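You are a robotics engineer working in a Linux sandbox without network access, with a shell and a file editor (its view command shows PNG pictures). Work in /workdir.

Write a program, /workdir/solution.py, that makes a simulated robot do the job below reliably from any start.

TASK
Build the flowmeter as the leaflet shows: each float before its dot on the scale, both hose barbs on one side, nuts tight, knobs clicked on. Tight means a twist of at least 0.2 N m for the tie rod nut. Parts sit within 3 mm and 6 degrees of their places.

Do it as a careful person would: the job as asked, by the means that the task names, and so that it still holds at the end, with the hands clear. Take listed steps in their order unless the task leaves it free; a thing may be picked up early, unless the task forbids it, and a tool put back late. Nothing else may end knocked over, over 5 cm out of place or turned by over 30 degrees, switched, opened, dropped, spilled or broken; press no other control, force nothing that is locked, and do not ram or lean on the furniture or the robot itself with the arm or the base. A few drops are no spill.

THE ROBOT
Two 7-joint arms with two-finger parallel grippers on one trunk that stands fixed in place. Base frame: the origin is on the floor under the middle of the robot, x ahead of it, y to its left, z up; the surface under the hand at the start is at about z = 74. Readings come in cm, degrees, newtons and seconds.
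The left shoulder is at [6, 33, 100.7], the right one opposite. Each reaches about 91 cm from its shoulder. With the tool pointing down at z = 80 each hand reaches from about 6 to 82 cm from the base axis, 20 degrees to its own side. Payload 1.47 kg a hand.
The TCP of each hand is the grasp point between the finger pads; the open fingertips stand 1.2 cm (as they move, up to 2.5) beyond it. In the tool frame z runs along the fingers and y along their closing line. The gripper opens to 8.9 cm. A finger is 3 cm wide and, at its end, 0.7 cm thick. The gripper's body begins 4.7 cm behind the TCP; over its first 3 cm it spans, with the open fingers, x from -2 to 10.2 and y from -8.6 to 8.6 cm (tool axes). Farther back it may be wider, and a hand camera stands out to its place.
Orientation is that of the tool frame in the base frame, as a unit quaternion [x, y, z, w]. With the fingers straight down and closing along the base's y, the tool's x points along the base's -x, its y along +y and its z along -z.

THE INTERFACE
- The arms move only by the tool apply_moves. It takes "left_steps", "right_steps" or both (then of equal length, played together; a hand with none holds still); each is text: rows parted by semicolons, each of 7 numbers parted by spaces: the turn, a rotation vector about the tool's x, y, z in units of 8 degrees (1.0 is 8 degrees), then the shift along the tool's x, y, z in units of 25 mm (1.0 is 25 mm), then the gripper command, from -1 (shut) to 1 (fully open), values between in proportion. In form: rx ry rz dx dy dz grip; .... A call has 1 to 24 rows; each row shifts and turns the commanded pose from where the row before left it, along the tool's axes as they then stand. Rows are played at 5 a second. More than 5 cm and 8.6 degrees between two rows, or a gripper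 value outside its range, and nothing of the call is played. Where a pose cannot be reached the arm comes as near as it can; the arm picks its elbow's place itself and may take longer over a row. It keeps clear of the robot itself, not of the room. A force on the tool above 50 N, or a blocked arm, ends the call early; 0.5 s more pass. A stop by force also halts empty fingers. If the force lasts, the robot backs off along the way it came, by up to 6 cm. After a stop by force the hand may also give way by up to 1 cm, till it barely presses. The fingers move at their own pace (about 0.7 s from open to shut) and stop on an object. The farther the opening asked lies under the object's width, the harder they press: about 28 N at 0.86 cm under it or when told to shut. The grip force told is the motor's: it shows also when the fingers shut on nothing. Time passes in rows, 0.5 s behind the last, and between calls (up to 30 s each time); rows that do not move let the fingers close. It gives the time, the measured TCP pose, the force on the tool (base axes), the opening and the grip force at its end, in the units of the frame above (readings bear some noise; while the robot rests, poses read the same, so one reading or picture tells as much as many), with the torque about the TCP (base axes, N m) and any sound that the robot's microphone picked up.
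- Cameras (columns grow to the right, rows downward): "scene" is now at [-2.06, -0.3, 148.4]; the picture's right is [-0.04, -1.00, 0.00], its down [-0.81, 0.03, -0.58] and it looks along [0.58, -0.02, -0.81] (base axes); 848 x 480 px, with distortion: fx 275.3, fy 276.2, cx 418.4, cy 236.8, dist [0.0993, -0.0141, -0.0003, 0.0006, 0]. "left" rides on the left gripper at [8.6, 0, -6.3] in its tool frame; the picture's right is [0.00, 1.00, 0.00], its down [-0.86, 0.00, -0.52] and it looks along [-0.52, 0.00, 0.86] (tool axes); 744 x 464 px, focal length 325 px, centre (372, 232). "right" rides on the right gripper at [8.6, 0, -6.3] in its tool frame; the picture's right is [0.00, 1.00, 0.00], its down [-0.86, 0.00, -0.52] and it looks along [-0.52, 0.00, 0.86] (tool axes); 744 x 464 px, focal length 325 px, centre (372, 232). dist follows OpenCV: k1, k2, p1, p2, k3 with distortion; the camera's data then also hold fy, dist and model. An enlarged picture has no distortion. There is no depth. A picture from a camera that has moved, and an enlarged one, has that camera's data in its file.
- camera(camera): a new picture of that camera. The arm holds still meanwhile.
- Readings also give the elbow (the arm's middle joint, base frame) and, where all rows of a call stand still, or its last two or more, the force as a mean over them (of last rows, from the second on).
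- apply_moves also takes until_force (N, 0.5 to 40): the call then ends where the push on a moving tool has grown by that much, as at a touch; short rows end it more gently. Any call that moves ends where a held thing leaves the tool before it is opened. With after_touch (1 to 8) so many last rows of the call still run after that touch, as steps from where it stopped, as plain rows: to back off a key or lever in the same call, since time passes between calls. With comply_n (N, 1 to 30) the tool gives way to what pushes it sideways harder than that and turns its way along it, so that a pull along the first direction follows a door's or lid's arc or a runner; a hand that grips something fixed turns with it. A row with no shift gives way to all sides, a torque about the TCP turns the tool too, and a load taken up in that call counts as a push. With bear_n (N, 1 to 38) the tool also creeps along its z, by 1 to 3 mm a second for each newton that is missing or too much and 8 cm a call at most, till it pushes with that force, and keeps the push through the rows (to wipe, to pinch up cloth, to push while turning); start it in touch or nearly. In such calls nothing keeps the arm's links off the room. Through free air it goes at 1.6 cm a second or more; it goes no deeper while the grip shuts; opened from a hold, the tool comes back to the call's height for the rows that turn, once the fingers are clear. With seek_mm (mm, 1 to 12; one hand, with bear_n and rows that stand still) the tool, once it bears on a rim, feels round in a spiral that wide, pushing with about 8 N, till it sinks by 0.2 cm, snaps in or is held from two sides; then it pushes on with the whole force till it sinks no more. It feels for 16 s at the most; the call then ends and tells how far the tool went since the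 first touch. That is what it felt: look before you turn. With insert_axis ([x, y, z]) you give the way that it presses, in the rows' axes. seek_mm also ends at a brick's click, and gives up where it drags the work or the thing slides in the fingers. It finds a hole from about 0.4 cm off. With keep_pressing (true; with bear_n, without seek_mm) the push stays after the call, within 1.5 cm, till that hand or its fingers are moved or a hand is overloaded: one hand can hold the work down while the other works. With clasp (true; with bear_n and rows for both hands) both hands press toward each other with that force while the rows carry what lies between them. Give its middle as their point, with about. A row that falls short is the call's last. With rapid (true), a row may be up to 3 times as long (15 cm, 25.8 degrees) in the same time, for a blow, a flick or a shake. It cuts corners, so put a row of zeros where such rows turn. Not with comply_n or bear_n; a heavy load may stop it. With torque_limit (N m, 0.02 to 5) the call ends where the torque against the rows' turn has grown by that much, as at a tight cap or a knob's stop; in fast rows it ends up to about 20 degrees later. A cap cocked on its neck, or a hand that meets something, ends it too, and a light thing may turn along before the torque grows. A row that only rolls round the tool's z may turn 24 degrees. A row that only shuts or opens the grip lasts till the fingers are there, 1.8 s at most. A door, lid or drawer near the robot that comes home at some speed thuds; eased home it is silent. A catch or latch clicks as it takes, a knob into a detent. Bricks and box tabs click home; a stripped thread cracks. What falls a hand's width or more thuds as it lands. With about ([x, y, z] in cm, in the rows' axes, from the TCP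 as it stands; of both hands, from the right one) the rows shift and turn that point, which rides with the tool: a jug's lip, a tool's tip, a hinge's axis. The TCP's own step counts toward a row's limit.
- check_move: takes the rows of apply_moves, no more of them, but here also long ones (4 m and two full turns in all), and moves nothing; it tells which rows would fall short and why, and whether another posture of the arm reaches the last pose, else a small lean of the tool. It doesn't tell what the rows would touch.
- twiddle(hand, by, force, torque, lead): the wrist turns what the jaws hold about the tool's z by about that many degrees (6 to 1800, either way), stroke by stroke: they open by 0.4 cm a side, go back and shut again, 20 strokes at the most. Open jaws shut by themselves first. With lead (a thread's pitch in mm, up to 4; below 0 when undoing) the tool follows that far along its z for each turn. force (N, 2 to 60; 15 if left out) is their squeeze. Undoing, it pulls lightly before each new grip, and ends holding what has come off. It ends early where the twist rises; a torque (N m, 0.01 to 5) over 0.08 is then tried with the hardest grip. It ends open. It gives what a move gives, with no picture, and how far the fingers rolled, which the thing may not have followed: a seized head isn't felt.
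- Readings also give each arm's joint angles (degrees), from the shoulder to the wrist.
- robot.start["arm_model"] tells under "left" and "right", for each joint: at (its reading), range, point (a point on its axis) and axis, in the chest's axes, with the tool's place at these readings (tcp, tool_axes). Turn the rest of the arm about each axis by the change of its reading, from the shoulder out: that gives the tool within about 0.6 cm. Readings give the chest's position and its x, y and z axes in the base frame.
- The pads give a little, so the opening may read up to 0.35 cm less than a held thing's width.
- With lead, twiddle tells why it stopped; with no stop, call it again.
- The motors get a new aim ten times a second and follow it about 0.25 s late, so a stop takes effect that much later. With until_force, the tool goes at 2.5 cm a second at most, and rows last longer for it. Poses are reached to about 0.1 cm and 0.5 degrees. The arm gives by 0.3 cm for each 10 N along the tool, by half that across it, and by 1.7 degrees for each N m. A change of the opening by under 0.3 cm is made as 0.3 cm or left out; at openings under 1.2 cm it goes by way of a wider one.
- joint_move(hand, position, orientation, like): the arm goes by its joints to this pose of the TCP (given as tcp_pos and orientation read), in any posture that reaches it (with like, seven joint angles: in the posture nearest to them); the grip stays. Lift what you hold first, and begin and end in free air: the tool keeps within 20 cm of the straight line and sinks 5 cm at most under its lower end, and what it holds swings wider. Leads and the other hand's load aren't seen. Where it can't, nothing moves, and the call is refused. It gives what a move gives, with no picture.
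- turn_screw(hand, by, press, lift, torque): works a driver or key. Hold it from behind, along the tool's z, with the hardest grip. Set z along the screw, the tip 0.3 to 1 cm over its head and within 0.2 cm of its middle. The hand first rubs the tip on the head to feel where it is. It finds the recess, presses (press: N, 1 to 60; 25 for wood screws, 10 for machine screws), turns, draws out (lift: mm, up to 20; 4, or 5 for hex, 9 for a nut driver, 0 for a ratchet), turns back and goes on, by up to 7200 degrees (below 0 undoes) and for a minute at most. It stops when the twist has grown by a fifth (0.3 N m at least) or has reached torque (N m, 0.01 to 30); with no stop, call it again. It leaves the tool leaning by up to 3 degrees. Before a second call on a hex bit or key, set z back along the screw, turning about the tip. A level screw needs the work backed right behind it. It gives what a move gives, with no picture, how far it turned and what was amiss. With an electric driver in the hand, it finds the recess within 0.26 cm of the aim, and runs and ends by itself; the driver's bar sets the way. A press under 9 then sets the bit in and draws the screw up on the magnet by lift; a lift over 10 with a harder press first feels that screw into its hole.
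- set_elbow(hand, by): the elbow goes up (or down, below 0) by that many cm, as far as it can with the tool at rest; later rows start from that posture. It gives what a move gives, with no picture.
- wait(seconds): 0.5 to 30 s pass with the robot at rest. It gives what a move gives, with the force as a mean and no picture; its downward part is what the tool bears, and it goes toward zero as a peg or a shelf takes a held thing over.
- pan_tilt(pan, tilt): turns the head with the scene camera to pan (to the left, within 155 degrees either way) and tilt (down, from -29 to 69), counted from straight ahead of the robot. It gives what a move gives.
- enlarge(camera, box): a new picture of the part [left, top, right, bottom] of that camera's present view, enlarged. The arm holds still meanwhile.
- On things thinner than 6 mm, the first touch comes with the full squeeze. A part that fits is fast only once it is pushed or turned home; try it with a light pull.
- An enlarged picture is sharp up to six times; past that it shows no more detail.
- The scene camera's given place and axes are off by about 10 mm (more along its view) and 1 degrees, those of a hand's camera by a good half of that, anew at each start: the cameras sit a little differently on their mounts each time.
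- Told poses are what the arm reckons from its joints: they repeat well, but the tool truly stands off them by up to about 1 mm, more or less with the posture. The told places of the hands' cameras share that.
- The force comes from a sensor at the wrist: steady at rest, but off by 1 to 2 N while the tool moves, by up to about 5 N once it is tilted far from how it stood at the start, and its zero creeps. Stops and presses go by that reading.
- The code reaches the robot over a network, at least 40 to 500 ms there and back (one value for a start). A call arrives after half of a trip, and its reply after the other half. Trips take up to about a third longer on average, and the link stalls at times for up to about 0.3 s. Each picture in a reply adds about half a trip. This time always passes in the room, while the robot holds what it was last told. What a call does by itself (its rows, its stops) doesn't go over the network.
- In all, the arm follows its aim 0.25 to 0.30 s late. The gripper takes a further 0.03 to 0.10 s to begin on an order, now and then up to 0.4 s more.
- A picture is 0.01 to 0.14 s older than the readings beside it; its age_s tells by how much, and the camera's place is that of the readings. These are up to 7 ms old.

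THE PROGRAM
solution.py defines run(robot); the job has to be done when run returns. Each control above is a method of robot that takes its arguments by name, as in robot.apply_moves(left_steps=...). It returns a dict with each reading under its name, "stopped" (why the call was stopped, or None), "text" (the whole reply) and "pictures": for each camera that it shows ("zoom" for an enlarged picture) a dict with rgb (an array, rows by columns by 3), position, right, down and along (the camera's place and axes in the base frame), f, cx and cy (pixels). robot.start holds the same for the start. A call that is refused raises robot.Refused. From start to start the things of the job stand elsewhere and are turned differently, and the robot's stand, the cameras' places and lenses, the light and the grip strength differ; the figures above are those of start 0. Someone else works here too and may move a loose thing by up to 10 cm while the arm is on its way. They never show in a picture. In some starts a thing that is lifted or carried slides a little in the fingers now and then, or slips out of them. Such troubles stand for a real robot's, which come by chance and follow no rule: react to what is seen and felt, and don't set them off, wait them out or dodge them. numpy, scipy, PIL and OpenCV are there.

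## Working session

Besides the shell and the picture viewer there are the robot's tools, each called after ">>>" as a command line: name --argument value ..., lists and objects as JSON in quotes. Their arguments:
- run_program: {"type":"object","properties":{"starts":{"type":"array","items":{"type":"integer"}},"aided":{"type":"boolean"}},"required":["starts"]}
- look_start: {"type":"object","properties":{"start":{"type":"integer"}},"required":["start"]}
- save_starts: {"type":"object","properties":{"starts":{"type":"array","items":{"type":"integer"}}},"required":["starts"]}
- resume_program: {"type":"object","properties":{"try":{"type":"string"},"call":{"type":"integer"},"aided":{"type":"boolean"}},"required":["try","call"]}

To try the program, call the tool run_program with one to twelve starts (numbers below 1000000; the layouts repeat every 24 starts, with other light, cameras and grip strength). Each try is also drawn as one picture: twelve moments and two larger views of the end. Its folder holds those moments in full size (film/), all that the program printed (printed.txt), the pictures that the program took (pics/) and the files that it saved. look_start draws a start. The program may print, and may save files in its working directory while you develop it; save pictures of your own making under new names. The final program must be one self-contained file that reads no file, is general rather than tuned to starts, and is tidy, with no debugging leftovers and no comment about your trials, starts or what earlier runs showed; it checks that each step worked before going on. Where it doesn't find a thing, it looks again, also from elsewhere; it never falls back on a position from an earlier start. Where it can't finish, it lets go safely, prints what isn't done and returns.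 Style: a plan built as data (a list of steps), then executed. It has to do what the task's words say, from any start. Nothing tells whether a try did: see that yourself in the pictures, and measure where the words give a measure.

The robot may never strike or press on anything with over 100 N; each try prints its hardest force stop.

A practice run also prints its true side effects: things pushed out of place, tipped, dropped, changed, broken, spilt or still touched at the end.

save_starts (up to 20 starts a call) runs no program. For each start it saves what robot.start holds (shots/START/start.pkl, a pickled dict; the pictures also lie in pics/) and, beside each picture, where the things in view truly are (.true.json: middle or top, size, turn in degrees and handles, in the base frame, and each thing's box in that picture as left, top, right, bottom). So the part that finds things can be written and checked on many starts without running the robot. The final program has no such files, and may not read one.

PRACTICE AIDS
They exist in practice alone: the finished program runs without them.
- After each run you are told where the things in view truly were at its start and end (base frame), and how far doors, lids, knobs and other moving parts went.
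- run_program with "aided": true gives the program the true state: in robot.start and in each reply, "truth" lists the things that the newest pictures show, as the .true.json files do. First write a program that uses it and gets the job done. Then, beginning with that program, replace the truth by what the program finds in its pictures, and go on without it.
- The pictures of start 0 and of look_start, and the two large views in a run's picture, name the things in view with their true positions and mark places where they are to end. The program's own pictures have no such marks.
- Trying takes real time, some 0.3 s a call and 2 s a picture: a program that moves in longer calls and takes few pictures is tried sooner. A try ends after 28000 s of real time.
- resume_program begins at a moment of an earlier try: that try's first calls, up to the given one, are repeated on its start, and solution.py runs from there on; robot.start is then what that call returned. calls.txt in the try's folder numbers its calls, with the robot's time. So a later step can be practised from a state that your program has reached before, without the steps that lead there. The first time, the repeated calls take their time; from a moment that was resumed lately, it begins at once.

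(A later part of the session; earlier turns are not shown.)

```bash
cd /workdir && sed -n 330,660p src/06*
```

```text
    """Legs that carry a load low and over bare table, where it takes least harm if it slips. None if there are none."""
    chain, start, end = arm.chain, arm.aim[:3, 3] * (1, 1, 0), goal[:3, 3] * (1, 1, 0)
    final, strain = chain.solve(goal)
    if np.isinf(strain[0]) or np.linalg.norm(end - start) < 4:
        return None
    postures = np.linspace(arm.posture, final[0], 200)
    swing = chain.forward(postures)[0]
    load = carry(arm.load.pose, arm.load.kind.shape.cloud)
    points = np.vstack([load, fingers(arm.load.kind.width).cloud, BODY.cloud])

    def distances(spots):
        return np.linalg.norm(spots - start, axis=1), np.linalg.norm(spots - end, axis=1)

    def hand_over(spots):
        """For each spot: the hand's pose over it, at height zero, and a posture that is near that."""
        gone, left = distances(spots)
        stage = np.round(199 * np.clip((gone / (gone + left) - 0.12) / 0.68, 0, 1)).astype(int)
        poses = swing[stage]
        veer = heading_of(spots - chain.shoulder) - heading_of(poses[:, :3, 3] - chain.shoulder)
        veer = wrap(veer) * np.minimum(np.minimum(stage, 199 - stage) / 50, 1)
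        poses[:, :3, 3] = 0
        return flats(spots, veer) @ poses, postures[stage]

    spots = GROUND.reshape(*GROUND_SHAPE, 3)[::2, ::2].reshape(-1, 3) * (1, 1, 0)
    spots = spots[sum(distances(spots)) < np.linalg.norm(end - start) + 45]
    poses, wide = hand_over(spots)[0], Relief(space.cloud, 2.5)
    poses[:, 2, 3] = wide.lift(poses, points[np.unique(np.round(points / 2.5), axis=0, return_index=True)[1]])
    wrists = carry(poses, [-WRIST * Z])[:, 0] - chain.shoulder
    tolls = (1 + 0.4 * (poses[:, 2, 3] - poses[:, 2, 3].min()) + 6 * (wide.at(spots) > TABLE + 0.5)
             + (np.maximum(14 - space.bench.inland(spots), 0) / 4) ** 2
             + (np.maximum(np.linalg.norm(wrists, axis=1) - FULL_STRETCH + 7, 0) / 1.5) ** 2
             + (np.maximum(28 - np.linalg.norm(wrists[:, :2], axis=1), 0) / 2) ** 2)
    line = cheapest_way(spots, tolls, start, end)
    poses, seeds = hand_over(line)
    heights = Relief(space.cloud, 1.25).lift(poses, points) + 1.5
    heights[[0, -1]] = np.maximum(heights[[0, -1]], (arm.aim[2, 3], goal[2, 3]))
    ramps = 2 * np.linalg.norm(line[1] - line[0]) * np.abs(np.arange(len(line))[:, None] - np.arange(len(line)))
    poses[:, 2, 3] = (heights - ramps).max(1)
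    postures, strain = chain.solve(poses, seeds)
    if np.isinf(strain).any() or np.abs(np.diff(postures, axis=0)).max() > 20 or any(
            space.arm_gap(chain, posture) < 1.5 for posture in postures[::6]):
        return None
    return [[poses[0]], list(poses[1:]), [goal]]


def tow(rod, bearing, length):
    """How the base moves when the rod at x = rod is drawn along a straight way: the rest follows like a trailer."""
    lag = np.degrees(2 * np.arctan(np.tan(np.radians(bearing / 2)) * np.exp(-length / 16.5)))
    return flat(rod, 0, 0, bearing) @ shift(length * np.sign(rod)) @ turn(Z, -lag) @ shift(-rod)


TOW_LENGTHS = np.arange(2, 21, 2)
TOWS = grid(RODS, range(-105, 106, 15), TOW_LENGTHS)
TOW_MOTIONS = np.array([tow(*row) for row in TOWS])
FOOTPRINT = Box((-11, 11), (-5, 5), (-1, 1))


class Planner:
    """Chooses hands, holds and poses. It avoids hand poses near the shunned ones, which have led to setbacks."""

    def __init__(self, bench, arms):
        self.bench, self.arms, self.shunned = bench, arms, []

    def space(self, *without):
        return Space(self.bench, self.arms, without)

    def nearest_arm(self, point):
        return min(self.arms, key=lambda arm: np.linalg.norm(arm.chain.shoulder - point))

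    def transfer(self, thing, goal, asides=(0,)):
        """The best way for one hand to bring a thing to a goal, or None."""
        space, start, end = self.space(thing), Site.of_thing(thing), Site.of_goal(goal, thing.kind)
        foot = max(TABLE, carry(thing.pose, thing.kind.shape.cloud)[:, 2].min())
        floors = foot + LEDGES if (thing.fallen or any(asides)) and thing.kind not in PLATES else [TABLE]
        ways = [way for floor, aside in grid(floors, asides) for way in grips(thing, goal, floor, aside)]
        best, bound, options = None, 25.0, []
        if not ways:
            return None
        for arm in self.arms:
            rated = []
            for site, column in ((start, 2), (end, 3)):
                poses = np.concatenate([way[column] for way in ways])
                cuts = np.cumsum([len(way[column]) for way in ways])[:-1]
                rated.append(zip(*(np.split(values, cuts) for values in (poses, *site.rate(arm, poses, self.shunned)))))
            options += [(way[0] + 0.4 * arm.parked, arm, way[1], *ends) for way, *ends in zip(ways, *rated)]
        options.sort(key=lambda option: option[0] + option[3][2].min() + option[4][2].min())
        for cost, arm, hold, picks, places in options:
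            if cost + picks[2].min() + places[2].min() >= bound:
                break
            placing, place = end.cheapest(space, arm, *places, bound - cost - picks[2].min())
            if place is not None:
                picking, pick = start.cheapest(space, arm, *picks, bound - cost - placing)
                if pick is not None:
                    bound = cost + placing + picking
                    best = Transfer(bound, arm, thing, hold, pick, place, goal)
        return best

    def placing(self, arm, goal):
        """The best pose in which a hand lets go of its load at a goal, or None."""
        poses, site = goal.poses @ inverse(arm.load.pose), replace(Site.of_goal(goal, arm.load.kind), least_gap=-0.25)
        poses = poses[lean_of(poses) < goal.lean + 10]
        if len(poses):
            return site.cheapest(self.space(), arm, poses, *site.rate(arm, poses, self.shunned), np.inf)[1]
        return None

    def lookout(self, arm, point, suits=None):
        """A pose of the hand for a close look at a point. suits tells which directions from it to the eye will do."""
        poses = np.concatenate([frame(point + height * Z) @ SPINS @ turn(Y, 180 + pitch) @ shift(z=-2.5)
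                                for pitch, height in grid((-30, -15, 0, 15, 30), (2.5, 6))])
        if suits:
            poses = poses[suits(unit((poses @ MOUNT)[:, :3, 3] - point))]
        site = Site(arm.opening, 0.0, point, 35, 0.8)
        _, pose = site.cheapest(self.space(), arm, poses, *site.rate(arm, poses, self.shunned + [arm.aim]), np.inf)
        if pose is None:
            raise Setback("there is no room for a close look")
        return pose

    # -- dragging what cannot be taken

    def stroke(self, thing, tips, opening, motions, costs=0.0):
        """The best way to drag a thing through motions with the fingertips in one of the poses tips, or None."""
        space, poses = self.space(thing), tips @ shift(z=-fingertip(opening))
        space.cloud = np.vstack([space.cloud] + [carry(inverse(motion), space.cloud) for motion in motions])
        site, options = Site(opening, LOOK_HEIGHT, tips[0, :3, 3], 11), []
        for arm in self.arms:
            postures, total = site.rate(arm, poses, self.shunned)
            later = postures
            for motion in motions:
                later, strain = arm.chain.solve(motion @ poses, later)
                total += strain / len(motions)
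            options.append((*site.cheapest(space, arm, poses, postures, total + costs, 30.0), arm))
        _, pose, arm = min(options, key=lambda option: option[0])
        return None if pose is None else Stroke(arm, pose, opening, motions)

    def dragging(self, thing):
        """A stroke of the shut fingertips that drags a thing away from what hems it in, or None."""
        space, cloud, shape = self.space(thing), carry(thing.pose, thing.kind.shape.cloud), thing.kind.shape
        way = max(DRAGS * (1 if thing.kind.round else 2), key=lambda way: sum(
            space.gap(shape, frame(share * way) @ thing.pose, cloud[:, 2].min() + 0.2)
            for share in (0.1, 0.2, 0.4, 0.7, 1)) + min(8, self.bench.inland(thing.middle + way) - way @ way / 4) / 2)
        if thing.kind.round:
            spots, radius = thing.middle + np.outer((0, 0.4, 0.9), unit(way)), shape.high[0] + 0.1
        elif thing.kind is BLOCK:
            spots, radius = carry(thing.pose, grid((-6.3, 6.3), [0], [1.2])), 1.2
        elif slant(thing) > 45:
            downhill = unit(thing.pose[:3, 1] * (1, 1, 0)) * np.sign(thing.pose[2, 1])
            spots, radius = thing.middle + np.outer((3.3, 1.5, 0), downhill), 1.0
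        else:
            spots, radius = cloud[cloud[:, 2] > cloud[:, 2].max() - 0.7].mean(0) + np.outer((0, 0.5), unit(way)), 1.0
        tips = np.concatenate([touching(spot[:2], cloud[np.linalg.norm((cloud - spot)[:, :2], axis=1) < radius, 2].max())
                               for spot in spots])
        return self.stroke(thing, tips, 0.0, [frame(way / 2), frame(way)], 2 * np.abs(tips[:, :3, 1] @ unit(way)))

    def rolling(self, block):
        """A stroke that tips the block off its side, by the edge that is nearest to its bottom, or None."""
        way = -unit(block.pose[:3, 2] * (1, 1, 0))
        if self.space(block).gap(block.kind.shape, frame(3.3 * way) @ block.pose, TABLE + 0.2) < 0.1:
            return None
        edges = carry(block.pose, grid((-6.3, 6.3), [np.sign(block.pose[2, 1]) * block.kind.shape.high[1]], [0]))
        tips = np.concatenate([touching(edge[:2], edge[2], [0]) for edge in edges])
        tips[:, :3, 3] += np.outer(np.abs(way @ tips[:, :3, :2]) @ (1.57, 0.7) - 0.6, way)
        return self.stroke(block, tips, 0.0, [frame(1.5 * way), frame(3 * way)])

    def slide_tolls(self, plate, places):
        """What it costs a lying plate to pass over places, given as x, y and heading."""
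        square = carry(spots_at(places), SQUARE)
        small = [thing for thing in self.bench.things if thing.kind.colour or thing.kind is BLOCK]
        tolls = 1 + (np.maximum(7 - self.bench.inland(places), 0) / 3) ** 2
        for without, margin, toll in (([], 0.7, 2), (small, 0.5, 20), (small, 2.0, 0.4), (small, 4.0, 0.1)):
            tolls += toll * (Relief(self.bench.cloud([plate, *without]), margin).at(square) > TABLE + 0.1).sum(1)
        return tolls

    def brink(self, plate, goal):
        """The handiest spot at the rim from which a lying plate can be brought to a goal."""
        points = GROUND[np.abs(self.bench.inland(GROUND)) < CELL / 2][::4]
        spots = np.array([self.bench.edge_at(point) @ shift(-BRINK) @ turn(Z, skew)
                          for point in points for skew in (0, -25, 25, -45, 45)])
        start, was = place_of(spot_of(plate)), plate.pose
        ways = np.array([place_of(spot, start) for spot in spots]) - start
        tolls = self.slide_tolls(plate, (start + np.concatenate(np.multiply.outer(spaced(0, 1, 0.1), ways))))
        tolls = tolls.reshape(-1, len(spots))
        costs = np.minimum(tolls, 5).mean(0) * np.linalg.norm(ways * SLIDE_UNITS, axis=1) + 4 * tolls[-1]
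        costs[TRUNK.distance(carry(spots, 8 * X)[:, 0]) < 2.5] = np.inf
        for _ in range(60):
            best = np.argmin(costs)
            costs[np.linalg.norm((ways - ways[best]) * SLIDE_UNITS, axis=1) < 5] = np.inf
            plate.pose = laid(plate, spots[best])
            transfer, plate.pose = self.transfer(plate, goal), was
            if transfer:
                return spots[best]
        raise Setback(f"there is no place to scoop up the {plate.kind.name}")

    def slide_way(self, plate, brink):
        """The spots over which a lying plate is best slid to the brink."""
        start = place_of(spot_of(plate))
        ends = np.array([start, place_of(brink, start)]) * SLIDE_UNITS
        nodes = grid(*(np.arange(low, high, 2 * CELL) for low, high in
                       zip(ends.min(0) - (18, 18, 6), ends.max(0) + (18, 18, 6))))
        nodes = nodes[self.bench.inland(nodes) > BRINK]
        return spots_at(cheapest_way(nodes, self.slide_tolls(plate, nodes / SLIDE_UNITS), *ends) / SLIDE_UNITS)

    def sliding(self, plate, way):
        """A stroke of the spread fingertips that takes a lying plate over the first part of its way, or None."""
        tips = touching(carry(way[0], -X)[:2], TABLE + plate.kind.width)
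        pace = np.hypot(*np.multiply(apart(way[0], way[1]), SLIDE_UNITS[1:]))
        strokes = (self.stroke(plate, tips, SPREAD, [way[round(index)] @ inverse(way[0]) for index in
                                                     spaced(0, 1, 0.2)[1:] * min(len(way) - 1, length / pace)])
                   for length in (11, 7, 4, 2))
        return next(filter(None, strokes), None)

    # -- halts on the table

    def halts(self, thing, stance, arms, keep_out=np.zeros((0, 3)), drop=0.0):
        """Goals on bare parts of the table where a thing may be put down, the handiest for these arms first."""
        bench, shape = self.bench, thing.kind.shape
        spots = GROUND[bench.bare & (bench.inland(GROUND) > 3)][::5]
        headings = range(0, 360 if stance == 90 or not thing.kind.round else 1, 30)
        poses = np.array([resting(thing.kind, stance, 0, 0, heading) for heading in headings])
        length = (shape.high - shape.middle) * (Z if thing.kind.round else X)
        spine = carry(poses, shape.middle + np.outer(spaced(-1, 1, 3 / length.sum()), length)) + spots[:, None, None]
        taken = cKDTree(np.vstack([bench.cloud([thing])[::3], keep_out])[:, :2])
        room = np.minimum(taken.query(spine[..., :2])[0] - shape.high[1], bench.inland(spine) - 2).min(-1)
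        costs = 0.3 * np.maximum(0, 8 - room.max(1)) ** 1.5 + 0.02 * np.linalg.norm(spots - thing.middle, axis=1)
        for arm in arms:
            costs += ((np.linalg.norm((spots - arm.chain.shoulder)[:, :2], axis=1) - 50) / 12) ** 2
        costs[room.max(1) < 2] = np.inf
        for _ in range(8):
            if np.isfinite(costs).any():
                best = np.argmin(costs)
                costs[np.linalg.norm(spots - spots[best], axis=1) < 6] = np.inf
                roomy = shift(*spots[best, :2], drop) @ poses[room[best] >= np.clip(room[best].max() - 1, 2, 4)]
                yield Goal(np.concatenate([spun(thing.kind, pose) for pose in roomy]), firm=not drop)

    def detour(self, thing, goal):
        """A transfer on the table after which a part can be brought to its goal, or None."""
        now, was = stance_of(thing.pose), thing.pose
        arms = [self.nearest_arm(point) for point in (thing.middle, goal.poses[0, :3, 3])]
        asides = next((asides for asides in ((0,), (-1, 1))
                       if self.transfer(thing, Goal(spun(thing.kind, was)), asides)), None)
        if thing.kind in PLATES or not asides:
            return None
        for stance in [now] if any(asides) else {0: [0], 90: [90, 0], 180: [90, 180]}[now]:
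            drop = 0.7 * (stance != now and thing.kind in SMALL)
            for halt in self.halts(thing, stance, arms, drop=drop):
                options, groups = [], min(6, len(halt.poses)) if stance == 90 or not thing.kind.round else 1
                for poses in np.array_split(halt.poses, groups):
                    if first := self.transfer(thing, replace(halt, poses=poses), asides):
                        thing.pose = shift(z=-drop) @ first.place @ first.hold
                        second = self.transfer(thing, goal)
                        thing.pose = was
                        if second or now == 180 or any(asides):
                            options.append((first.cost + (second.cost if second else 25), first))
                if options:
                    return min(options, key=lambda option: option[0])[1]
        return None

    def clearing(self, thing, toward, keep_out):
        """A transfer that takes a thing off the ground that is to be kept free, or None."""
        arms = [self.nearest_arm(point) for point in (thing.middle, toward)]
        transfers = (self.transfer(thing, halt) for halt in self.halts(thing, stance_of(thing.pose), arms, keep_out))
        return next(filter(None, transfers), None)

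    # -- drawing the base within reach

    def remoteness(self, poses):
        """For poses of the base: a cost for its rods, columns and slots being far from the arms that serve them."""
        def beyond(points, reach, source=None):
            away = [np.linalg.norm((carry(poses, points) - arm.chain.shoulder)[..., :2], axis=-1)
                    for arm in ([self.nearest_arm(source.middle)] if source else self.arms)]
            return (np.maximum(np.min(away, axis=0) - reach, 0) ** 2).sum(-1)

        return (beyond(grid(RODS, [0], [0]), 61.5) + beyond(grid(COLUMNS, [0], [0]), 72, self.bench.one(RACK))
                + beyond(grid([0], (-SLOT, SLOT), [0]), 64, self.bench.one(STAND)))

    def tow_series(self, base):
        """Series of one or two rows of TOWS that are worth their effort, the best first, with the things they sweep."""
        others = [thing for thing in self.bench.things if thing is not base and not thing.on]
        outlines = [1.5 * np.unique(np.round(carry(thing.pose, thing.kind.shape.cloud) * (1, 1, 0) / 1.5), axis=0)
                    for thing in others]
        points, firsts = np.vstack(outlines) + TABLE * Z, np.cumsum([0] + [len(outline) for outline in outlines[:-1]])
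        tolls = np.array([5 if thing.kind.colour else 12 if thing.kind is BLOCK else 1e4 for thing in others])

        def gaps(poses):
            return np.minimum.reduceat(FOOTPRINT.distance(carry(inverse(poses), points)), firsts, axis=-1)

        def onward(pose, swept):
            """For each tow from a pose: where the base ends, the things swept by then, and the cost of both."""
            poses = pose @ TOW_MOTIONS
            over_the_rim = self.bench.inland(carry(poses, FOOTPRINT.surface(30))).min(1) < 1.5
            hits = np.column_stack([gaps(poses) < margins, over_the_rim]).reshape(-1, len(TOW_LENGTHS), len(others) + 1)
            hits = np.logical_or.accumulate(hits, axis=1).reshape(len(poses), -1)
            swept = swept | hits[:, :-1]
            return poses, swept, self.remoteness(poses) + swept @ tolls + 1e4 * hits[:, -1]

        margins = np.minimum([10 if thing.kind is LEAFLET else 2.5 for thing in others], gaps(base.pose) - 0.5)
        series, efforts, worth = [], 3 + 0.1 * TOWS[:, 2], self.remoteness(base.pose) - 3
        for first, (pose, swept, cost) in enumerate(zip(*onward(base.pose, False))):
            if swept @ tolls + efforts[first] < worth and cost < 1e4:
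                _, both, costs = onward(pose, swept)
                second = np.argmin(costs + efforts)
                series += [(cost + efforts[first], [first], swept),
                           (costs[second] + efforts[first] + efforts[second], [first, second], both[second])]
        return [(TOWS[rows], [thing for thing, hit in zip(others, swept) if hit])
                for cost, rows, swept in sorted(series, key=lambda entry: entry[0]) if cost < worth]

    def course(self, base):
        """The next tow that brings the base nearer, or None if there is no need or no way."""
        space = self.space()
        for tows, swept in self.tow_series(base)[:20]:
            rod = Thing(ROD, base.pose @ shift(tows[0, 0]))
            way = carry(base.pose @ tow(*tows[0]), tows[0, 0] * X) - rod.pose[:3, 3]
            poses = np.concatenate([begin for _, _, begin, _ in grips(rod, Goal(spun(ROD, rod.pose), lean=50))])
            site, options = replace(Site.of_thing(rod), raised=ROD_LOOK_HEIGHT), []
            for arm in self.arms:
                postures, costs = site.rate(arm, poses, self.shunned)
                costs += site.rate(arm, shift(*way) @ poses, ())[1]
                options.append((*site.cheapest(space, arm, poses, postures, costs, 30.0), arm))
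            _, grip, arm = min(options, key=lambda option: option[0])
            if grip is not None:
                passed = [base.pose]
                for x, bearing, length in tows:
                    passed += [passed[-1] @ tow(x, bearing, part) for part in spaced(0, length, 2)]
                ground = carry(np.array(passed), FOOTPRINT.surface(2.0) * (1.1, 1.2, 0)).reshape(-1, 3)
                return Course(*tows[0], arm, grip, swept, ground)
        return None
```

```bash
cd /workdir && cat src/07* src/08*
```

```text
# ---------------------------------------------------------------- the arms

class Link:
    """The robot's controls, its latest readings and the sounds that it has heard."""

    def __init__(self, robot):
        self.robot, self.readings, self.sounds = robot, dict(robot.start), ""

    def call(self, control, **arguments):
        try:
            reply = getattr(self.robot, control)(**arguments)
        except self.robot.Refused as refusal:
            raise Setback(f"{control} was refused: {refusal}") from refusal
        self.readings.update(reply)
        self.sounds += str(reply.get("heard", ""))
        return reply

    def clicked(self):
        return "snap" in self.sounds or "click" in self.sounds


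class Arm:
    """One arm with its gripper and camera."""

    def __init__(self, link, side):
        self.link, self.side = link, side
        start = link.readings
        self.chain = Chain(start["arm_model"][side],
                           frame(start["chest position"], np.transpose(start["chest axes"])))
        self.mount, self.table, self.lens = MOUNT, None, None
        self.aim, self.opening = self.pose, FULL_OPENING  # what it was last told
        self.load = None   # the thing in the fingers, posed in the tool frame
        self.tries = 0     # how often the load has been taken to a seat
        self.perch = None  # the height from which the hand went down to work
        self.parked = False

    def read(self, name):
        return np.array(self.link.readings[f"{self.side}_{name}"], float)

    @property
    def pose(self):
        return frame(self.read("tcp_pos"), Rotation.from_quat(self.read("orientation")).as_matrix())

    @property
    def posture(self):
        return self.read("joint angles")

    @property
    def width(self):
        return float(self.read("width"))

    def holds(self, kind):
        """Whether the fingers have stopped on a thing of that kind's width."""
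        return kind.width - min(0.35, kind.width / 2) < self.width < kind.width + 0.25

    def play(self, targets, **options):
        """Moves by one row to each target. Tells why it was stopped, if it was."""
        for first in range(0, len(targets), 24):
            rows = []
            for target in targets[first:first + 24]:
                change, self.aim = inverse(self.aim) @ target, target
                row = *rotation_vector(change) / 8, *change[:3, 3] / 2.5, 2 * self.opening / FULL_OPENING - 1
                rows.append(" ".join(f"{number:.6f}" for number in row))
            try:
                stopped = self.link.call("apply_moves", **{f"{self.side}_steps": ";".join(rows)}, **options)["stopped"]
            except Setback:
                self.aim = self.pose
                raise
            if stopped:
                self.aim = self.pose
                return stopped
        return None

    def rows_along(self, poses, step):
        """Evenly spaced targets from the present aim through the poses."""
        poses = [self.aim, *poses]
        marks = np.cumsum([0] + [max(np.divide(apart(a, b), (step, 8))) + 1e-9 for a, b in zip(poses, poses[1:])])
        places = np.interp(spaced(0, marks[-1], 1)[1:], marks, np.arange(len(poses)))
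        return [between(poses[k], poses[k + 1], place - k)
                for place, k in zip(places, np.minimum(places.astype(int), len(poses) - 2))]

    def follow(self, *legs, step=4.5):
        """Moves through free air along legs of poses, with a short halt at each corner."""
        start, targets = self.aim, []
        for leg in legs:
            if len(leg) > 1 or max(np.divide(apart(self.aim, leg[0]), (0.05, 0.3))) > 1:
                targets += [self.aim] * bool(targets) + self.rows_along(leg, step)
                self.aim = targets[-1]
        self.aim = start
        stopped = self.play(targets)
        distance, angle = apart(self.aim, self.pose)
        self.aim = self.pose
        if stopped or distance > 0.7 or angle > 3:
            raise Setback(f"the {self.side} hand did not arrive: {stopped or 'it fell short'}")

    def rise(self, height):
        self.follow([shift(z=height) @ self.aim], step=0.6)

    def back_off(self):
        """Lifts the hand straight up to where it came down from."""
        perch, self.perch = self.perch, None
        if perch and perch > self.aim[2, 3]:
            self.rise(perch - self.aim[2, 3])

    def settle(self, goal, point):
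        """Goes to a pose, and trims what is left of the error at a point that rides with the tool."""
        self.follow([goal], step=1.5)
        for _ in range(3):
            error = carry(goal, point) - carry(self.pose, point)
            if np.linalg.norm(error[:2]) < 0.055:
                break
            self.play([shift(*error[:2]) @ self.aim])

    def feel(self, goal, force, step):
        """Moves until the push on the tool has grown by that force. Tells whether it did."""
        return bool(self.play(self.rows_along([goal], step), until_force=force))

    def grip(self, opening):
        self.opening = opening
        self.play([self.aim])

    def raise_elbow(self):
        """Brings the elbow back up if it has wandered to a side."""
        if abs(self.posture[2]) > 30:
            self.link.call("set_elbow", hand=self.side, by=25)
            self.aim = self.pose

    def camera_at(self, pose):
        return Camera(pose @ self.mount, *self.lens)

    def snap(self, point=None, span=None):
        """A picture: the whole of the camera's view, or enlarged to show span cm around a point."""
        if point is None:
            picture = Picture(self.link.call("camera", camera=self.side)["pictures"][self.side], self.table)
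            self.table, self.lens = picture.table, (picture.f, picture.centre, picture.size)
            return picture
        camera = self.camera_at(self.pose)
        half = camera.size * np.clip(span * camera.scale(point) / camera.size[1], 1 / 6, 1) / 2
        middle = np.clip(camera.project(point), half, camera.size - half)
        box = [int(round(edge)) for edge in (*(middle - half), *(middle + half))]
        return Picture(self.link.call("enlarge", camera=self.side, box=box)["pictures"]["zoom"], self.table)

    def look(self, point=None, span=None):
        """A new view, with the fingers in its way."""
        picture = self.snap(point, span)
        return View(picture, self.pose @ self.mount, [(fingers(round(self.width, 2)), self.pose)])

    def held(self):
        """The load as a list of (shape, pose) pairs."""
        return [(self.load.kind.shape, self.pose @ self.load.pose)] if self.load else []

    def calibrate(self):
        """Finds how the camera sits on the hand from the look of the fingers. Gives a wide view, taken first."""
        wide, pose, width = self.snap(), self.pose, self.width
        self.mount, _ = calibrate([(wide, width)])
        for opening in (3.5, 2.5, 4.5):
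            self.grip(opening)
            close = self.snap(carry(self.pose, 1.2 * Z), 5.5)
            self.mount, support = calibrate([(wide, width), (close, self.width)])
            if support > 0.6:
                return View(wide, pose @ self.mount, [(fingers(width), pose)])
        self.mount = MOUNT
        raise Setback(f"the {self.side} camera does not show the fingers clearly")


# ---------------------------------------------------------------- moving about, and looking for things

HIGH = TABLE + 32
NEARBY = spaced(-2, 2, 0.2)


class Cell:
    """The two arms at the bench. One of them works while the other is parked."""

    def __init__(self, robot):
        self.link = Link(robot)
        self.arms = [Arm(self.link, side) for side in ("left", "right")]
        self.bench = Bench()
        self.planner = Planner(self.bench, self.arms)
        self.ahead = robot.start["head pan, tilt"][0]
        self.watch = None  # where the latest work was done

    def carriers(self):
        return [arm for arm in self.arms if arm.load]

    def travel(self, arm, goal, opening=None):
        """Takes a hand to a pose by a free way, once the other one is parked. An empty one gets that opening."""
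        for other in self.arms:
            if other is not arm:
                self.park(other)
        arm.parked, arm.perch = False, None
        self.move_over(arm, goal, arm.opening if arm.load or opening is None else opening)
        arm.perch = goal[2, 3]

    def move_over(self, arm, goal, opening):
        space = self.planner.space()
        distance, angle = apart(arm.aim, goal)
        widest = arm.load.kind.width if arm.load else max(opening, arm.opening)
        if distance < 2.5 and angle < 9 and space.under_way(goal, widest, arm.load) > 0.3:
            arm.opening = opening
            arm.follow([goal], step=1.5)
            return
        arm.raise_elbow()
        legs = arm.load and low_route(space, arm, goal) or plan_route(space, arm, goal, widest)
        log("route", len(legs[1]), [round(leg[-1][2, 3] - TABLE, 1) for leg in legs]) if arm.load else None  # DEV
        arm.opening = opening
        arm.follow(*legs, step=2.0 if arm.load else 4.5)

    def park(self, arm):
        if not arm.parked:
            bearing = self.ahead + 80 * np.sign(arm.chain.shoulder[1])
            spot = flat(*arm.chain.shoulder[:2], HIGH, bearing) @ shift(42) @ turn(X, 180)
            self.move_over(arm, spot, arm.opening)
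            arm.parked = True

    def viewpoints(self, arm):
        """Poses over the table from which the hand's camera looks down."""
        poses = np.array([flat(*arm.chain.shoulder[:2], height, bearing) @ shift(reach) @ turn(Y, -lean) @ turn(X, 180)
                          for bearing, reach, lean, height in grid(range(-120, 121, 15), (28, 40, 52, 64), (10, 40),
                                                                   [HIGH])])
        poses = poses[self.bench.inland(poses[:, :3, 3] + 22 * unit(poses[:, :3, 0] * (1, 1, 0))) > 0]
        return poses[arm.chain.solve(poses)[1] < 1.5] if len(poses) else poses

    def survey(self, done, near=None, views=(), limit=7):
        """Looks at the table from one place after another, most of all near a point, until done(views) holds."""
        views, cells = list(views), GROUND.reshape(*GROUND_SHAPE, 3)[::4, ::4].reshape(-1, 3)
        for count in range(limit + 1):
            if views:
                self.bench.update(views)
            if (result := done(views)) or count == limit:
                return result
            reach = np.min([np.linalg.norm((cells - arm.chain.shoulder)[:, :2], axis=1) for arm in self.arms], axis=0)
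            worth = (reach < 88) * np.clip(1 + self.bench.inland(cells) / 12, 0, 1)
            if near is not None:
                worth *= 0.01 + np.exp(-0.5 * (np.linalg.norm((cells - near)[:, :2], axis=1) / 12) ** 2)
            for view in views:
                seen = view.lookup(view.colours, cells) * (view.scale(cells) > 5)
                worth *= np.select([seen == TAN, seen > 0], [0.05, 0.5], 1)
            options = []
            for arm in self.carriers() or self.arms:
                clear = ~arm.camera_at(np.eye(4)).silhouette([(fingers(1.5), np.eye(4))], 10)
                for pose in self.viewpoints(arm):
                    camera = arm.camera_at(pose)
                    gain = worth @ (camera.lookup(clear, cells) * np.clip(camera.scale(cells) - 5, 0, 3))
                    fresh = all(np.linalg.norm(camera.eye - view.eye) > 9 for view in views)
                    options.append((gain * fresh * (1 - 0.2 * arm.parked), arm, pose))
            _, arm, pose = max(options, key=lambda option: option[0], default=(0, None, None))
            if arm is None:
                raise Setback("the table is not in sight")
            self.travel(arm, pose, 1.5)
            views.append(arm.look().behind(arm.held()))

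    def look_at(self, arm, point, suits=None):
        """A wide view from near a point, and from another side than the earlier ones."""
        self.planner.shunned.append(self.planner.lookout(arm, point, suits))
        self.travel(arm, self.planner.shunned[-1], 2.5)
        return arm.look()

    def study(self, kind, view, point):
        """Measures from two more sides a fallen round part that a view shows toward a point. Gives it, or None."""
        arm, (colour, height), close = self.planner.nearest_arm(point), kind.beacon, []
        for reach in (height, 0):
            back, earlier = view.eye - point, view
            points = point + grid(NEARBY, NEARBY, spaced(-2.5, 2.5 + reach, 0.2)) @ [X, Y, back / back[2]]
            focus = np.maximum(points.mean(0), (-np.inf, -np.inf, TABLE + height))
            view = self.look_at(arm, focus, lambda ways: angle_between(ways, back) > 30)
            point = crossing([earlier, view], colour, self.bench.decoys(kind), points)
            if point is None:
                return None
            close.append(arm.look(point, 7 if kind.colour else 24))
        others = placed(thing for thing in self.bench.near(point) if thing.on or not thing.kind.colour)
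        found = fit_fallen([view.behind(others) for view in close], kind, point)
        log("study", kind.name, found, carry(found.pose, kind.shape.middle), round(angle_between(found.pose[:3, 2], Z)), told(self, kind))  # DEV
        return self.bench.add_fallen(kind, found.pose) if found.support > 0.6 else None

    def trace(self, kind):
        """Looks from side after side for a plate or the block around its last pose, until two fits agree."""
        last, views, before = self.bench.last[kind], [], None
        spot = np.append(carry(last, kind.shape.middle)[:2], TABLE + 18)
        arm = self.planner.nearest_arm(spot)
        for count in range(7):
            views.append(self.look_at(arm, spot, lambda ways: np.all(
                [angle_between(ways, back) > 30 for back in [-Z] + [view.eye - spot for view in views[-2:]]], axis=0)))
            others = self.bench.near(spot - 15 * Z)
            landmarks = placed(thing for thing in others if thing.kind in LARGE and not thing.lost)
            found = count > 1 and fit_tumbled(trued(views, arm.mount, landmarks)[-5:], kind, last, placed(others))
            log("trace", kind.name, found, found and carry(found.pose, kind.shape.middle), found and (round(angle_between(found.pose[:3, 2], Z)), round(heading_of(found.pose[:3, 0]))), told(self, kind)) if count > 1 else None  # DEV
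            if found and found.support > 0.5:
                if before and max(np.divide(apart(before.pose, found.pose), (0.6, 5))) < 1:
                    return self.bench.add_fallen(kind, found.pose)
                spot[:2], before = carry(found.pose, kind.shape.middle)[:2], found
        return None

    def search(self, kind, limit=7):
        """Looks for one more thing of a kind, first where the latest work was done. Gives it, or None."""
        if kind in (*PLATES, BLOCK) and not self.carriers():
            self.bench.forget(*(thing for thing in self.bench.things if thing.kind is kind and thing.fallen))
            with suppress(Setback):
                if kind in self.bench.last and not self.bench.one(kind) and (thing := self.trace(kind)):
                    return thing
        known, tried, near = self.bench.loose(kind), [], self.watch
        among_things = kind.round and near is not None and not self.carriers()

        def found(views):
            loose = self.bench.loose(kind)
            if len(loose) > len(known):
                return next(thing for thing in loose if thing not in known)
            points = self.bench.suspects(views[-1], kind) if among_things and views else []
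            points = [point for point in points if all(np.linalg.norm(point - other) > 2.5 for other in tried)]
            for point in sorted(points, key=lambda point: np.linalg.norm((point - near)[:2]))[:2]:
                tried.append(point)
                with suppress(Setback):
                    if thing := self.study(kind, views[-1], point):
                        return thing
            return None

        views = []
        if among_things:
            with suppress(Setback):
                views.append(self.look_at(self.planner.nearest_arm(near), np.append(near[:2], TABLE + 14)))
        return self.survey(found, near, views, limit)

    def accounted_for(self, kind):
        """Whether all things of a kind are known: loose, in a hand or built in."""
        return self.bench.count(kind) + sum(arm.load.kind is kind for arm in self.carriers()) >= STOCK[kind]

    def need(self, kind):
        """The loose things of a kind, searched for if none is known."""
        if not self.bench.loose(kind) and not self.search(kind):
            self.bench.forget(*(thing for thing in self.bench.things if thing.lost and thing.kind in (*SMALL, BLOCK)))
            raise Setback(f"no {kind.name} is to be found")
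        return self.bench.loose(kind)

    def refit(self, thing, views, doubt=FLAT_DOUBT, pivot=None):
        """Measures a large thing anew in close views. If they do not show it there, it counts as lost."""
        others = [other for other in self.bench.near(thing.middle) if thing not in (other, other.on)]
        views, shape = [view.behind(placed(others)) for view in views], self.bench.whole(thing)
        level = flat(*thing.pose[:2, 3], TABLE, heading_of(thing.pose[:3, 0]))
        found = prefer(*(fit(views, shape, guess, doubt, (0, 0, 0.15, 0.25, 0.25, 0), pivot, tries=2)
                         for guess in (level, thing.pose)), 0)
        log("refit", thing.kind.name, found, inverse(thing.pose) @ found.pose)  # DEV
        if found.support < 0.45 or found.tested < 100:
            thing.lost = True
            raise Setback(f"the {thing.kind.name} is not where it was")
        self.bench.move(thing, found.pose)

    def neighbours(self, thing):
        """What a thing stands on and what else stands there, as (shape, pose) pairs."""
        return placed(other for other in self.bench.things if other is not thing and thing.on in (other, other.on))

    def inspect(self, arm, thing):
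        """Measures a thing from above before it is taken. Gives it as it is now known."""
        kind = thing.kind
        if kind.colour and not thing.on and not thing.fallen:
            return self.identify(arm, thing)
        if kind in PLATES and thing.fallen:
            return thing
        wide = arm.look()
        if thing.on or not (kind.round or thing.fallen):
            self.refit(thing.on or thing, [wide])
        if kind.round or thing.fallen:
            others, top = self.neighbours(thing), carry(thing.pose, kind.zone[1] * Z)
            found = fit([wide.behind(others), arm.look(top, 6).behind(others)], kind.shape, thing.pose,
                        (0.5, 0.5, 0, 0, 0, 0), (0, 0, 0.05, 1.5, 1.5, 2 * thing.fallen), frame(thing.middle))
            log("inspect", kind.name, found, inverse(thing.pose) @ found.pose)  # DEV
            if found.support < 0.55:
                self.bench.forget(thing)
                raise Setback(f"the {kind.name} is not where it was")
            thing.pose = found.pose
        return thing

    def identify(self, arm, thing):
        """Tells which small part on the bare table is under the hand, and how it rests."""
        view, middle = arm.look(thing.middle, 11), thing.middle
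        seen = [(other, hull) for other, hull in self.bench.note_small(view)
                if other.kind.colour == thing.kind.colour and np.linalg.norm(other.middle - middle) < 4]
        if seen:
            other, hull = min(seen, key=lambda pair: np.linalg.norm(pair[0].middle - middle))
            kind, found = examine(view, other, hull)
            log("examine", kind and kind.name, found, found and found.pose, told(self, thing.kind))  # DEV
            if found and found.support > 0.65:
                other.kind, other.pose = kind, found.pose
                return other
        self.bench.forget(*self.bench.small_at(middle))
        if fallen := self.study(thing.kind, view, middle):
            return fallen
        self.bench.things.append(replace(thing, lost=True))
        raise Setback(f"the {thing.kind.name} is not where it was")
```

```bash
cd /workdir && sed -n 1,300p src/09*
```

```text
# ---------------------------------------------------------------- taking, placing and fastening

SEARCH = ((0, 0), (0.12, 0), (-0.12, 0), (0, 0.12), (0, -0.12), (0.24, 0), (-0.24, 0))
NUT_PITCH_MM, NUT_TORQUE_NM = 1.25, 0.3
PLATE_TILT, PLATE_PLAY = 8.0, 1.3
KNOB_PRESS = 34.0


class Handler(Cell):
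    """Takes things up and puts them down. Whatever goes wrong raises Setback."""

    def fetch(self, things, *planners):
        """Takes one of the things after a close look, by the first planner that finds a transfer. Gives that."""
        def choose(things):
            for planner in planners:
                if transfers := list(filter(None, map(planner, things))):
                    return min(transfers, key=lambda transfer: transfer.cost)
            if kind.round or things[0].fallen:
                self.drag_out(things[0])
            raise Setback(f"there was no way to take the {kind.name} as it lay")

        kind, shunned = things[0].kind, len(self.planner.shunned)
        transfer = choose(things)
        for _ in range(4):
            arm, self.watch = transfer.arm, transfer.thing.middle
            self.planner.shunned.append(transfer.pick)
            self.travel(arm, shift(z=LOOK_HEIGHT) @ transfer.pick, kind.opening)
            thing = self.inspect(arm, transfer.thing)
            del self.planner.shunned[shunned:]
            if thing.kind is not kind:
                raise Setback(f"what seemed a {kind.name} is a {thing.kind.name}")
            transfer = choose([thing])
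            log("plan", transfer)  # DEV
            distance, angle = apart(arm.aim, shift(z=LOOK_HEIGHT) @ transfer.pick)
            if transfer.arm is arm and distance < 2.5 and angle < 17:
                self.grasp(transfer)
                return transfer
        raise Setback(f"no hold on the {kind.name} is settled on")

    def drag(self, thing, stroke):
        """Bears on a thing with the fingertips and drags it. It has then to be found anew."""
        arm = stroke.arm
        log("drag", thing.kind.name, arm.side, stroke.opening, stroke.start, stroke.motions[-1] @ stroke.start)  # DEV
        self.planner.shunned.append(stroke.start)
        self.travel(arm, shift(z=2.5) @ stroke.start, stroke.opening)
        thing.pose = stroke.motions[-1] @ thing.pose
        self.bench.forget(thing)
        self.watch = thing.middle
        if arm.feel(shift(z=-0.8) @ stroke.start, 3, 0.2):
            arm.play(arm.rows_along([motion @ arm.aim for motion in stroke.motions], 0.3),
                     bear_n=3 if thing.kind.round else 6)
            arm.aim, arm.opening = arm.pose, arm.opening + 0.5
        arm.back_off()

    def drag_out(self, thing):
        """Rolls the block upright, or drags a part that cannot be taken toward open ground."""
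        thing.lost = True
        on_its_side = thing.kind is BLOCK and stance_of(thing.pose)
        stroke = on_its_side and self.planner.rolling(thing) or self.planner.dragging(thing)
        if not stroke:
            raise Setback(f"there is no way to get at the {thing.kind.name}")
        self.drag(thing, stroke)

    def move_aside(self, thing, toward, ground):
        """Takes a thing off the ground that is to be kept free."""
        transfer = self.fetch([thing], partial(self.planner.clearing, toward=toward, keep_out=ground))
        self.set_down(transfer.arm, transfer.goal)

    def slide_out(self, plate, goal):
        """Slides a plate that lies flat to the table's edge, stroke by stroke, until its top stands over."""
        plate.pose = laid(plate, spot_of(plate))
        brink, shape = self.planner.brink(plate, goal), plate.kind.shape
        edge = self.bench.edge_at(brink[:3, 3])
        view = self.look_at(self.planner.nearest_arm(edge[:3, 3]), carry(edge, 6 * Z), lambda ways: ways @ edge[:3, 0] < 0)
        self.bench.note_small(view)
        brink = frame(self.bench.note_rim(view.behind(placed(self.bench.things)), edge) * edge[:3, 0]) @ brink
        log("brink", brink, edge)  # DEV
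        for _ in range(12):
            if max(np.divide(apart(spot_of(plate), brink), (0.7, 7))) < 1:
                return
            way = self.planner.slide_way(plate, brink)
            ground = carry(way[::3], SQUARE).reshape(-1, 3)
            swept = Relief(carry(way[::3], 0.75 * SQUARE + Z).reshape(-1, 3), 0.9)
            if things := [thing for thing in self.bench.things if not thing.on and thing.kind in (*SMALL, BLOCK)
                          and swept.at(carry(thing.pose, thing.kind.shape.cloud)).max() > TABLE]:
                self.move_aside(things[0], plate.middle, ground)
                continue
            stroke = self.planner.sliding(plate, way)
            if not stroke:
                self.drag_out(plate)
                break
            self.drag(plate, stroke)
            self.travel(stroke.arm, shift(z=8) @ stroke.arm.aim)
            view = stroke.arm.look().behind(placed(self.bench.near(plate.middle)))
            found = fit([view], shape, plate.pose, (2.5, 2.5, 0, 0, 0, 15), pivot=spot_of(plate))
            log("slid", found, inverse(spot_of(plate)) @ spot_of(replace(plate, pose=found.pose)), told(self, plate.kind))  # DEV
            if found.support < 0.5:
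                break
            plate = self.bench.add_fallen(plate.kind, found.pose)
        raise Setback(f"the {plate.kind.name} has not come to the table's edge")

    def close_on(self, arm, pose, kind, vias=()):
        """Comes to a pose, straight down or through the vias, and shuts the fingers on a thing of that kind."""
        self.planner.shunned.append(pose)
        opening, vias = arm.opening, vias or [shift(z=arm.perch - pose[2, 3] - 1) @ pose]
        arm.follow(vias[:1], step=1.5)
        if any(arm.feel(via, 6, 0.4) for via in (*vias[1:], pose)):
            raise Setback(f"the fingers met something on their way to the {kind.name}")
        arm.settle(pose, fingertip(kind.width) * Z)
        arm.grip(0.0)
        log("grip", kind.name, arm.width, arm.read("gripper_force"), arm.read("force"))  # DEV
        if not arm.holds(kind):
            arm.grip(opening)
            raise Setback(f"the fingers did not close on the {kind.name}")

    def grasp(self, transfer):
        arm, kind, vias = transfer.arm, transfer.thing.kind, ()
        if kind in PLATES and transfer.thing.fallen:
            arm.opening, vias = scoop(transfer.thing, transfer.pick)
        elif self.planner.space(transfer.thing).at_work(transfer.pick, kind.opening) < 0.4:
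            arm.grip(kind.release)
        if kind is not TUBE or transfer.thing.fallen:
            self.bench.forget(transfer.thing)
        self.close_on(arm, transfer.pick, kind, vias)
        origin = (inverse(arm.pose) @ transfer.pick @ transfer.hold)[:3, 3] * (1, 0, 1)
        arm.load, arm.tries = Thing(kind, frame(origin, transfer.hold[:3, :3])), 0
        self.bench.forget(transfer.thing)
        stopped = arm.feel(shift(z=LOOK_HEIGHT if transfer.thing.on else 2.0) @ arm.aim, 15, 0.5)
        self.check_load(arm)
        if stopped:
            self.let_go(arm).on = transfer.thing.on
            raise Setback(f"the {kind.name} does not come away")

    def check_load(self, arm):
        if not arm.holds(arm.load.kind):
            raise Setback(f"the {arm.load.kind.name} has slipped out of the fingers")

    def measure_hold(self, arm, views):
        """Finds how the load sits in the fingers, where it may have slid down. A rubber cup is squashed there."""
        kind, rigid = arm.load.kind, arm.pose @ arm.load.pose
        squash = np.diag([1, (arm.width + 0.03) / (2 * CUP.shape.high[1]), 1, 1]) if kind is CUP else np.eye(4)
        views = [view.behind(placed(thing for thing in self.bench.things if thing.kind is BASE or thing.seat))
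                 for view in views]
        pivot = frame(carry(arm.pose, (fingertip(kind.width) - 0.7) * Z), rigid[:3, :3])

        def search(sunk, along, up, angle, tries):
            found = fit(views, kind.shape, shift(z=-sunk) @ rigid @ squash, (along, 0, up, 0, angle, 0),
                        (0, 0.05, 0, 0.7, 0, 0.3 * (not kind.round)), pivot, tries)
            log("hold", kind.name, found, inverse(rigid @ squash) @ found.pose)  # DEV
            return found

        best = prefer(search(0, 0.3, 0.3, 4, 3), search(0.5, 0.6, 1.0, 8, 6), 0.03)
        if best.support < 0.65:
            best = prefer(best, search(0, 1.0, 1.2, 20, 6), 0.03)
        if best.support < 0.35:
            raise Setback(f"the {kind.name} does not show in the fingers")
        arm.load.pose = inverse(arm.pose) @ best.pose @ inverse(squash)

    def find_mouth(self, base, seat, view):
        """Where the mouth of the cup or tube at a seat is."""
        taker = next(thing for thing in self.bench.riders(base)
                     if thing.kind is seat.into and thing.seat and thing.seat.place[0] == seat.place[0])
        found = fit([view.behind(self.neighbours(taker))], taker.kind.shape, taker.pose, (0.3, 0.3, 0, 0, 0, 0))
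        log("mouth", taker.kind.name, found, inverse(taker.pose) @ found.pose)  # DEV
        if found.support < 0.35:
            raise Setback(f"the {taker.kind.name} does not show in its place")
        return carry(found.pose, taker.kind.shape.high[2] * Z)

    def take_aim(self, arm, goal, target):
        """Holds the load just above its target and measures both. Gives the target as corrected."""
        kind, across = arm.load.kind, target[:3, 1]
        aside = 4.0 * (kind is BLOCK and goal.seat is not None)
        sideways = aside * across * np.sign(across @ (arm.chain.shoulder - target[:3, 3]))
        self.travel(arm, frame(sideways + goal.hover * Z) @ target @ inverse(arm.load.pose))
        self.check_load(arm)
        near_end = 0 if kind.round else (kind.shape.high[0] - 1) * np.sign(arm.load.pose[0, 0])
        views = [arm.look(), arm.look(carry(arm.pose @ arm.load.pose, near_end * X) - sideways / 2, 7 + aside)]
        if kind not in PLATES:
            self.measure_hold(arm, views)
        if goal.seat:
            base, views = self.bench.one(BASE), [view.behind(arm.held()) for view in views]
            on_base = inverse(base.pose) @ target
            self.refit(base, views)
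            target = base.pose @ on_base
            if goal.seat.into in (CUP, TUBE):
                target[:2, 3] = self.find_mouth(base, goal.seat, views[1])[:2]
        return target

    def lead_in(self, arm, goal, target):
        """Starts a plate in its slot, corner first, however it has slid or swung in the fingers. Tells if it did.

        The corner feels for the deck beside the slot, dips into the slot and feels for its end. That tells how the
        plate hangs, so that it can be turned level.
        """
        plate = arm.load
        end = np.sign(carry(inverse(plate.pose), fingertip(0) * Z)[0])
        to_corner = shift(end * plate.kind.shape.high[0])
        slot_end = target @ shift(z=goal.entry) @ to_corner

        def corner():
            return (inverse(slot_end) @ arm.pose @ plate.pose @ to_corner)[:3, 3]

        def hold_corner(aside, height):
            tilted = slot_end @ shift(-end * PLATE_PLAY, aside, height) @ turn(Y, end * PLATE_TILT)
            arm.settle(tilted @ inverse(plate.pose @ to_corner), (plate.pose @ to_corner)[:3, 3])

        hold_corner(0.55 * np.sign(goal.seat.place[1]), 1.8)
        if not arm.feel(shift(z=-3.0) @ arm.aim, 3, 0.13):
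            raise Setback(f"the {plate.kind.name} does not touch the base where it should")
        log("  square", corner(), arm.read("force"))  # DEV
        plate.pose = inverse(arm.pose) @ shift(z=-corner()[2]) @ arm.pose @ plate.pose
        arm.rise(0.5)
        hold_corner(0, 0.4)
        if arm.feel(shift(z=-0.9) @ arm.aim, 3, 0.12):
            log("  lead-in stopped", corner())  # DEV
            return False
        if not arm.feel(frame(2.2 * PLATE_PLAY * end * slot_end[:3, 0]) @ arm.aim, 2.5, 0.12):
            log("  lead-in found no end", corner())  # DEV
            return False
        log("  lead-in", corner(), end, arm.read("force"), arm.read("moment"))  # DEV
        beyond, _, depth = corner()
        swung = np.degrees((beyond - 0.1 * end) / plate.kind.shape.high[2])
        pivot = slot_end @ shift(z=depth)
        if arm.feel(pivot @ turn(Y, -end * PLATE_TILT - swung) @ inverse(pivot) @ arm.aim, 4, 0.15):
            log("  levelling stopped", corner())  # DEV
            return False
        plate.pose = inverse(arm.pose) @ shift(z=pivot[2, 3] - (arm.pose @ plate.pose)[2, 3]) @ arm.pose @ plate.pose
        return True

    def insert(self, arm, goal, target):
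        """Feels the load down to the target, giving way where it wedges. Tells whether it got there."""
        tool = target @ inverse(arm.load.pose)
        if np.linalg.norm((tool - arm.aim)[:2, 3]) > 0.6:
            arm.follow([shift(z=goal.hover) @ tool], step=1.5)
        at_rest = arm.read("force")
        if arm.load.kind not in PLATES or not goal.seat:
            arm.settle(shift(z=goal.entry + 0.45) @ tool, arm.load.pose[:3, 3])
        elif not self.lead_in(arm, goal, target):
            return False
        tip = arm.load.pose[:3, 3]
        height = carry(arm.pose, tip)[2] - target[2, 3]
        for _ in range(4):
            arm.feel(shift(z=-height - 0.3 * goal.firm) @ arm.aim, goal.push, 0.12)
            self.check_load(arm)
            height, push = carry(arm.pose, tip)[2] - target[2, 3], (arm.read("force") - at_rest) * (1, 1, 0)
            log("  felt", carry(arm.pose, tip) - target[:3, 3], arm.read("force") - at_rest)  # DEV
            if height < goal.slack or height > goal.entry - 0.3 or np.linalg.norm(push) < 1:
                break
            arm.play([frame(0.07 * unit(push)) @ arm.aim])
        return height < goal.slack

    def deliver(self, arm, goal):
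        """Lowers the load into its place at a goal, and keeps hold of it. Gives the pose that it was aimed at."""
        place = self.planner.placing(arm, goal)
        if place is None:
            raise Setback(f"there is no way to bring the {arm.load.kind.name} to its place")
        self.planner.shunned.append(place)
        target, self.watch = place @ arm.load.pose, place[:3, 3]
        for along, across in SEARCH:
            target = self.take_aim(arm, goal, target)
            if self.insert(arm, goal, frame(along * np.cross(place[:3, 1], Z) + across * place[:3, 1]) @ target):
                return target
            arm.back_off()
        raise Setback(f"the {arm.load.kind.name} does not go in")

    def let_go(self, arm):
        """Opens the fingers and lifts them clear. Gives the thing as it is thought to stand."""
        thing = Thing(arm.load.kind, arm.pose @ arm.load.pose)
        arm.load = None
        self.bench.things.append(thing)
        arm.grip(thing.kind.release)
        arm.rise(3.0)
        return thing

    def set_down(self, arm, halt):
        self.deliver(arm, halt)
        thing = self.let_go(arm)
        thing.pose = shift(z=TABLE - carry(thing.pose, thing.kind.shape.cloud)[:, 2].min()) @ thing.pose

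    def put_away(self, arm):
        """Sets the load down on a free spot, the way up that it is held."""
        held = Thing(arm.load.kind, arm.pose @ arm.load.pose)
        upright = frame(rotation=arm.load.pose[:3, :3])
        for halt in self.planner.halts(held, stance_of(FINGERS_DOWN @ upright), [arm]):
            if self.planner.placing(arm, halt) is not None:
                return self.set_down(arm, halt)
        raise Setback(f"there is no room to put down the {held.kind.name}")

    def recover(self):
        """Gets the hands clear after a setback, and looks for whatever has gone missing."""
        slipped = None
        for arm in self.arms:
            if arm.load and not arm.holds(arm.load.kind):
                self.bench.last[arm.load.kind] = arm.pose @ arm.load.pose
                slipped, arm.load, self.watch = arm.load.kind, None, arm.pose[:3, 3]
            arm.back_off()
        for kind in STOCK:
            if kind is slipped or not self.accounted_for(kind):
```

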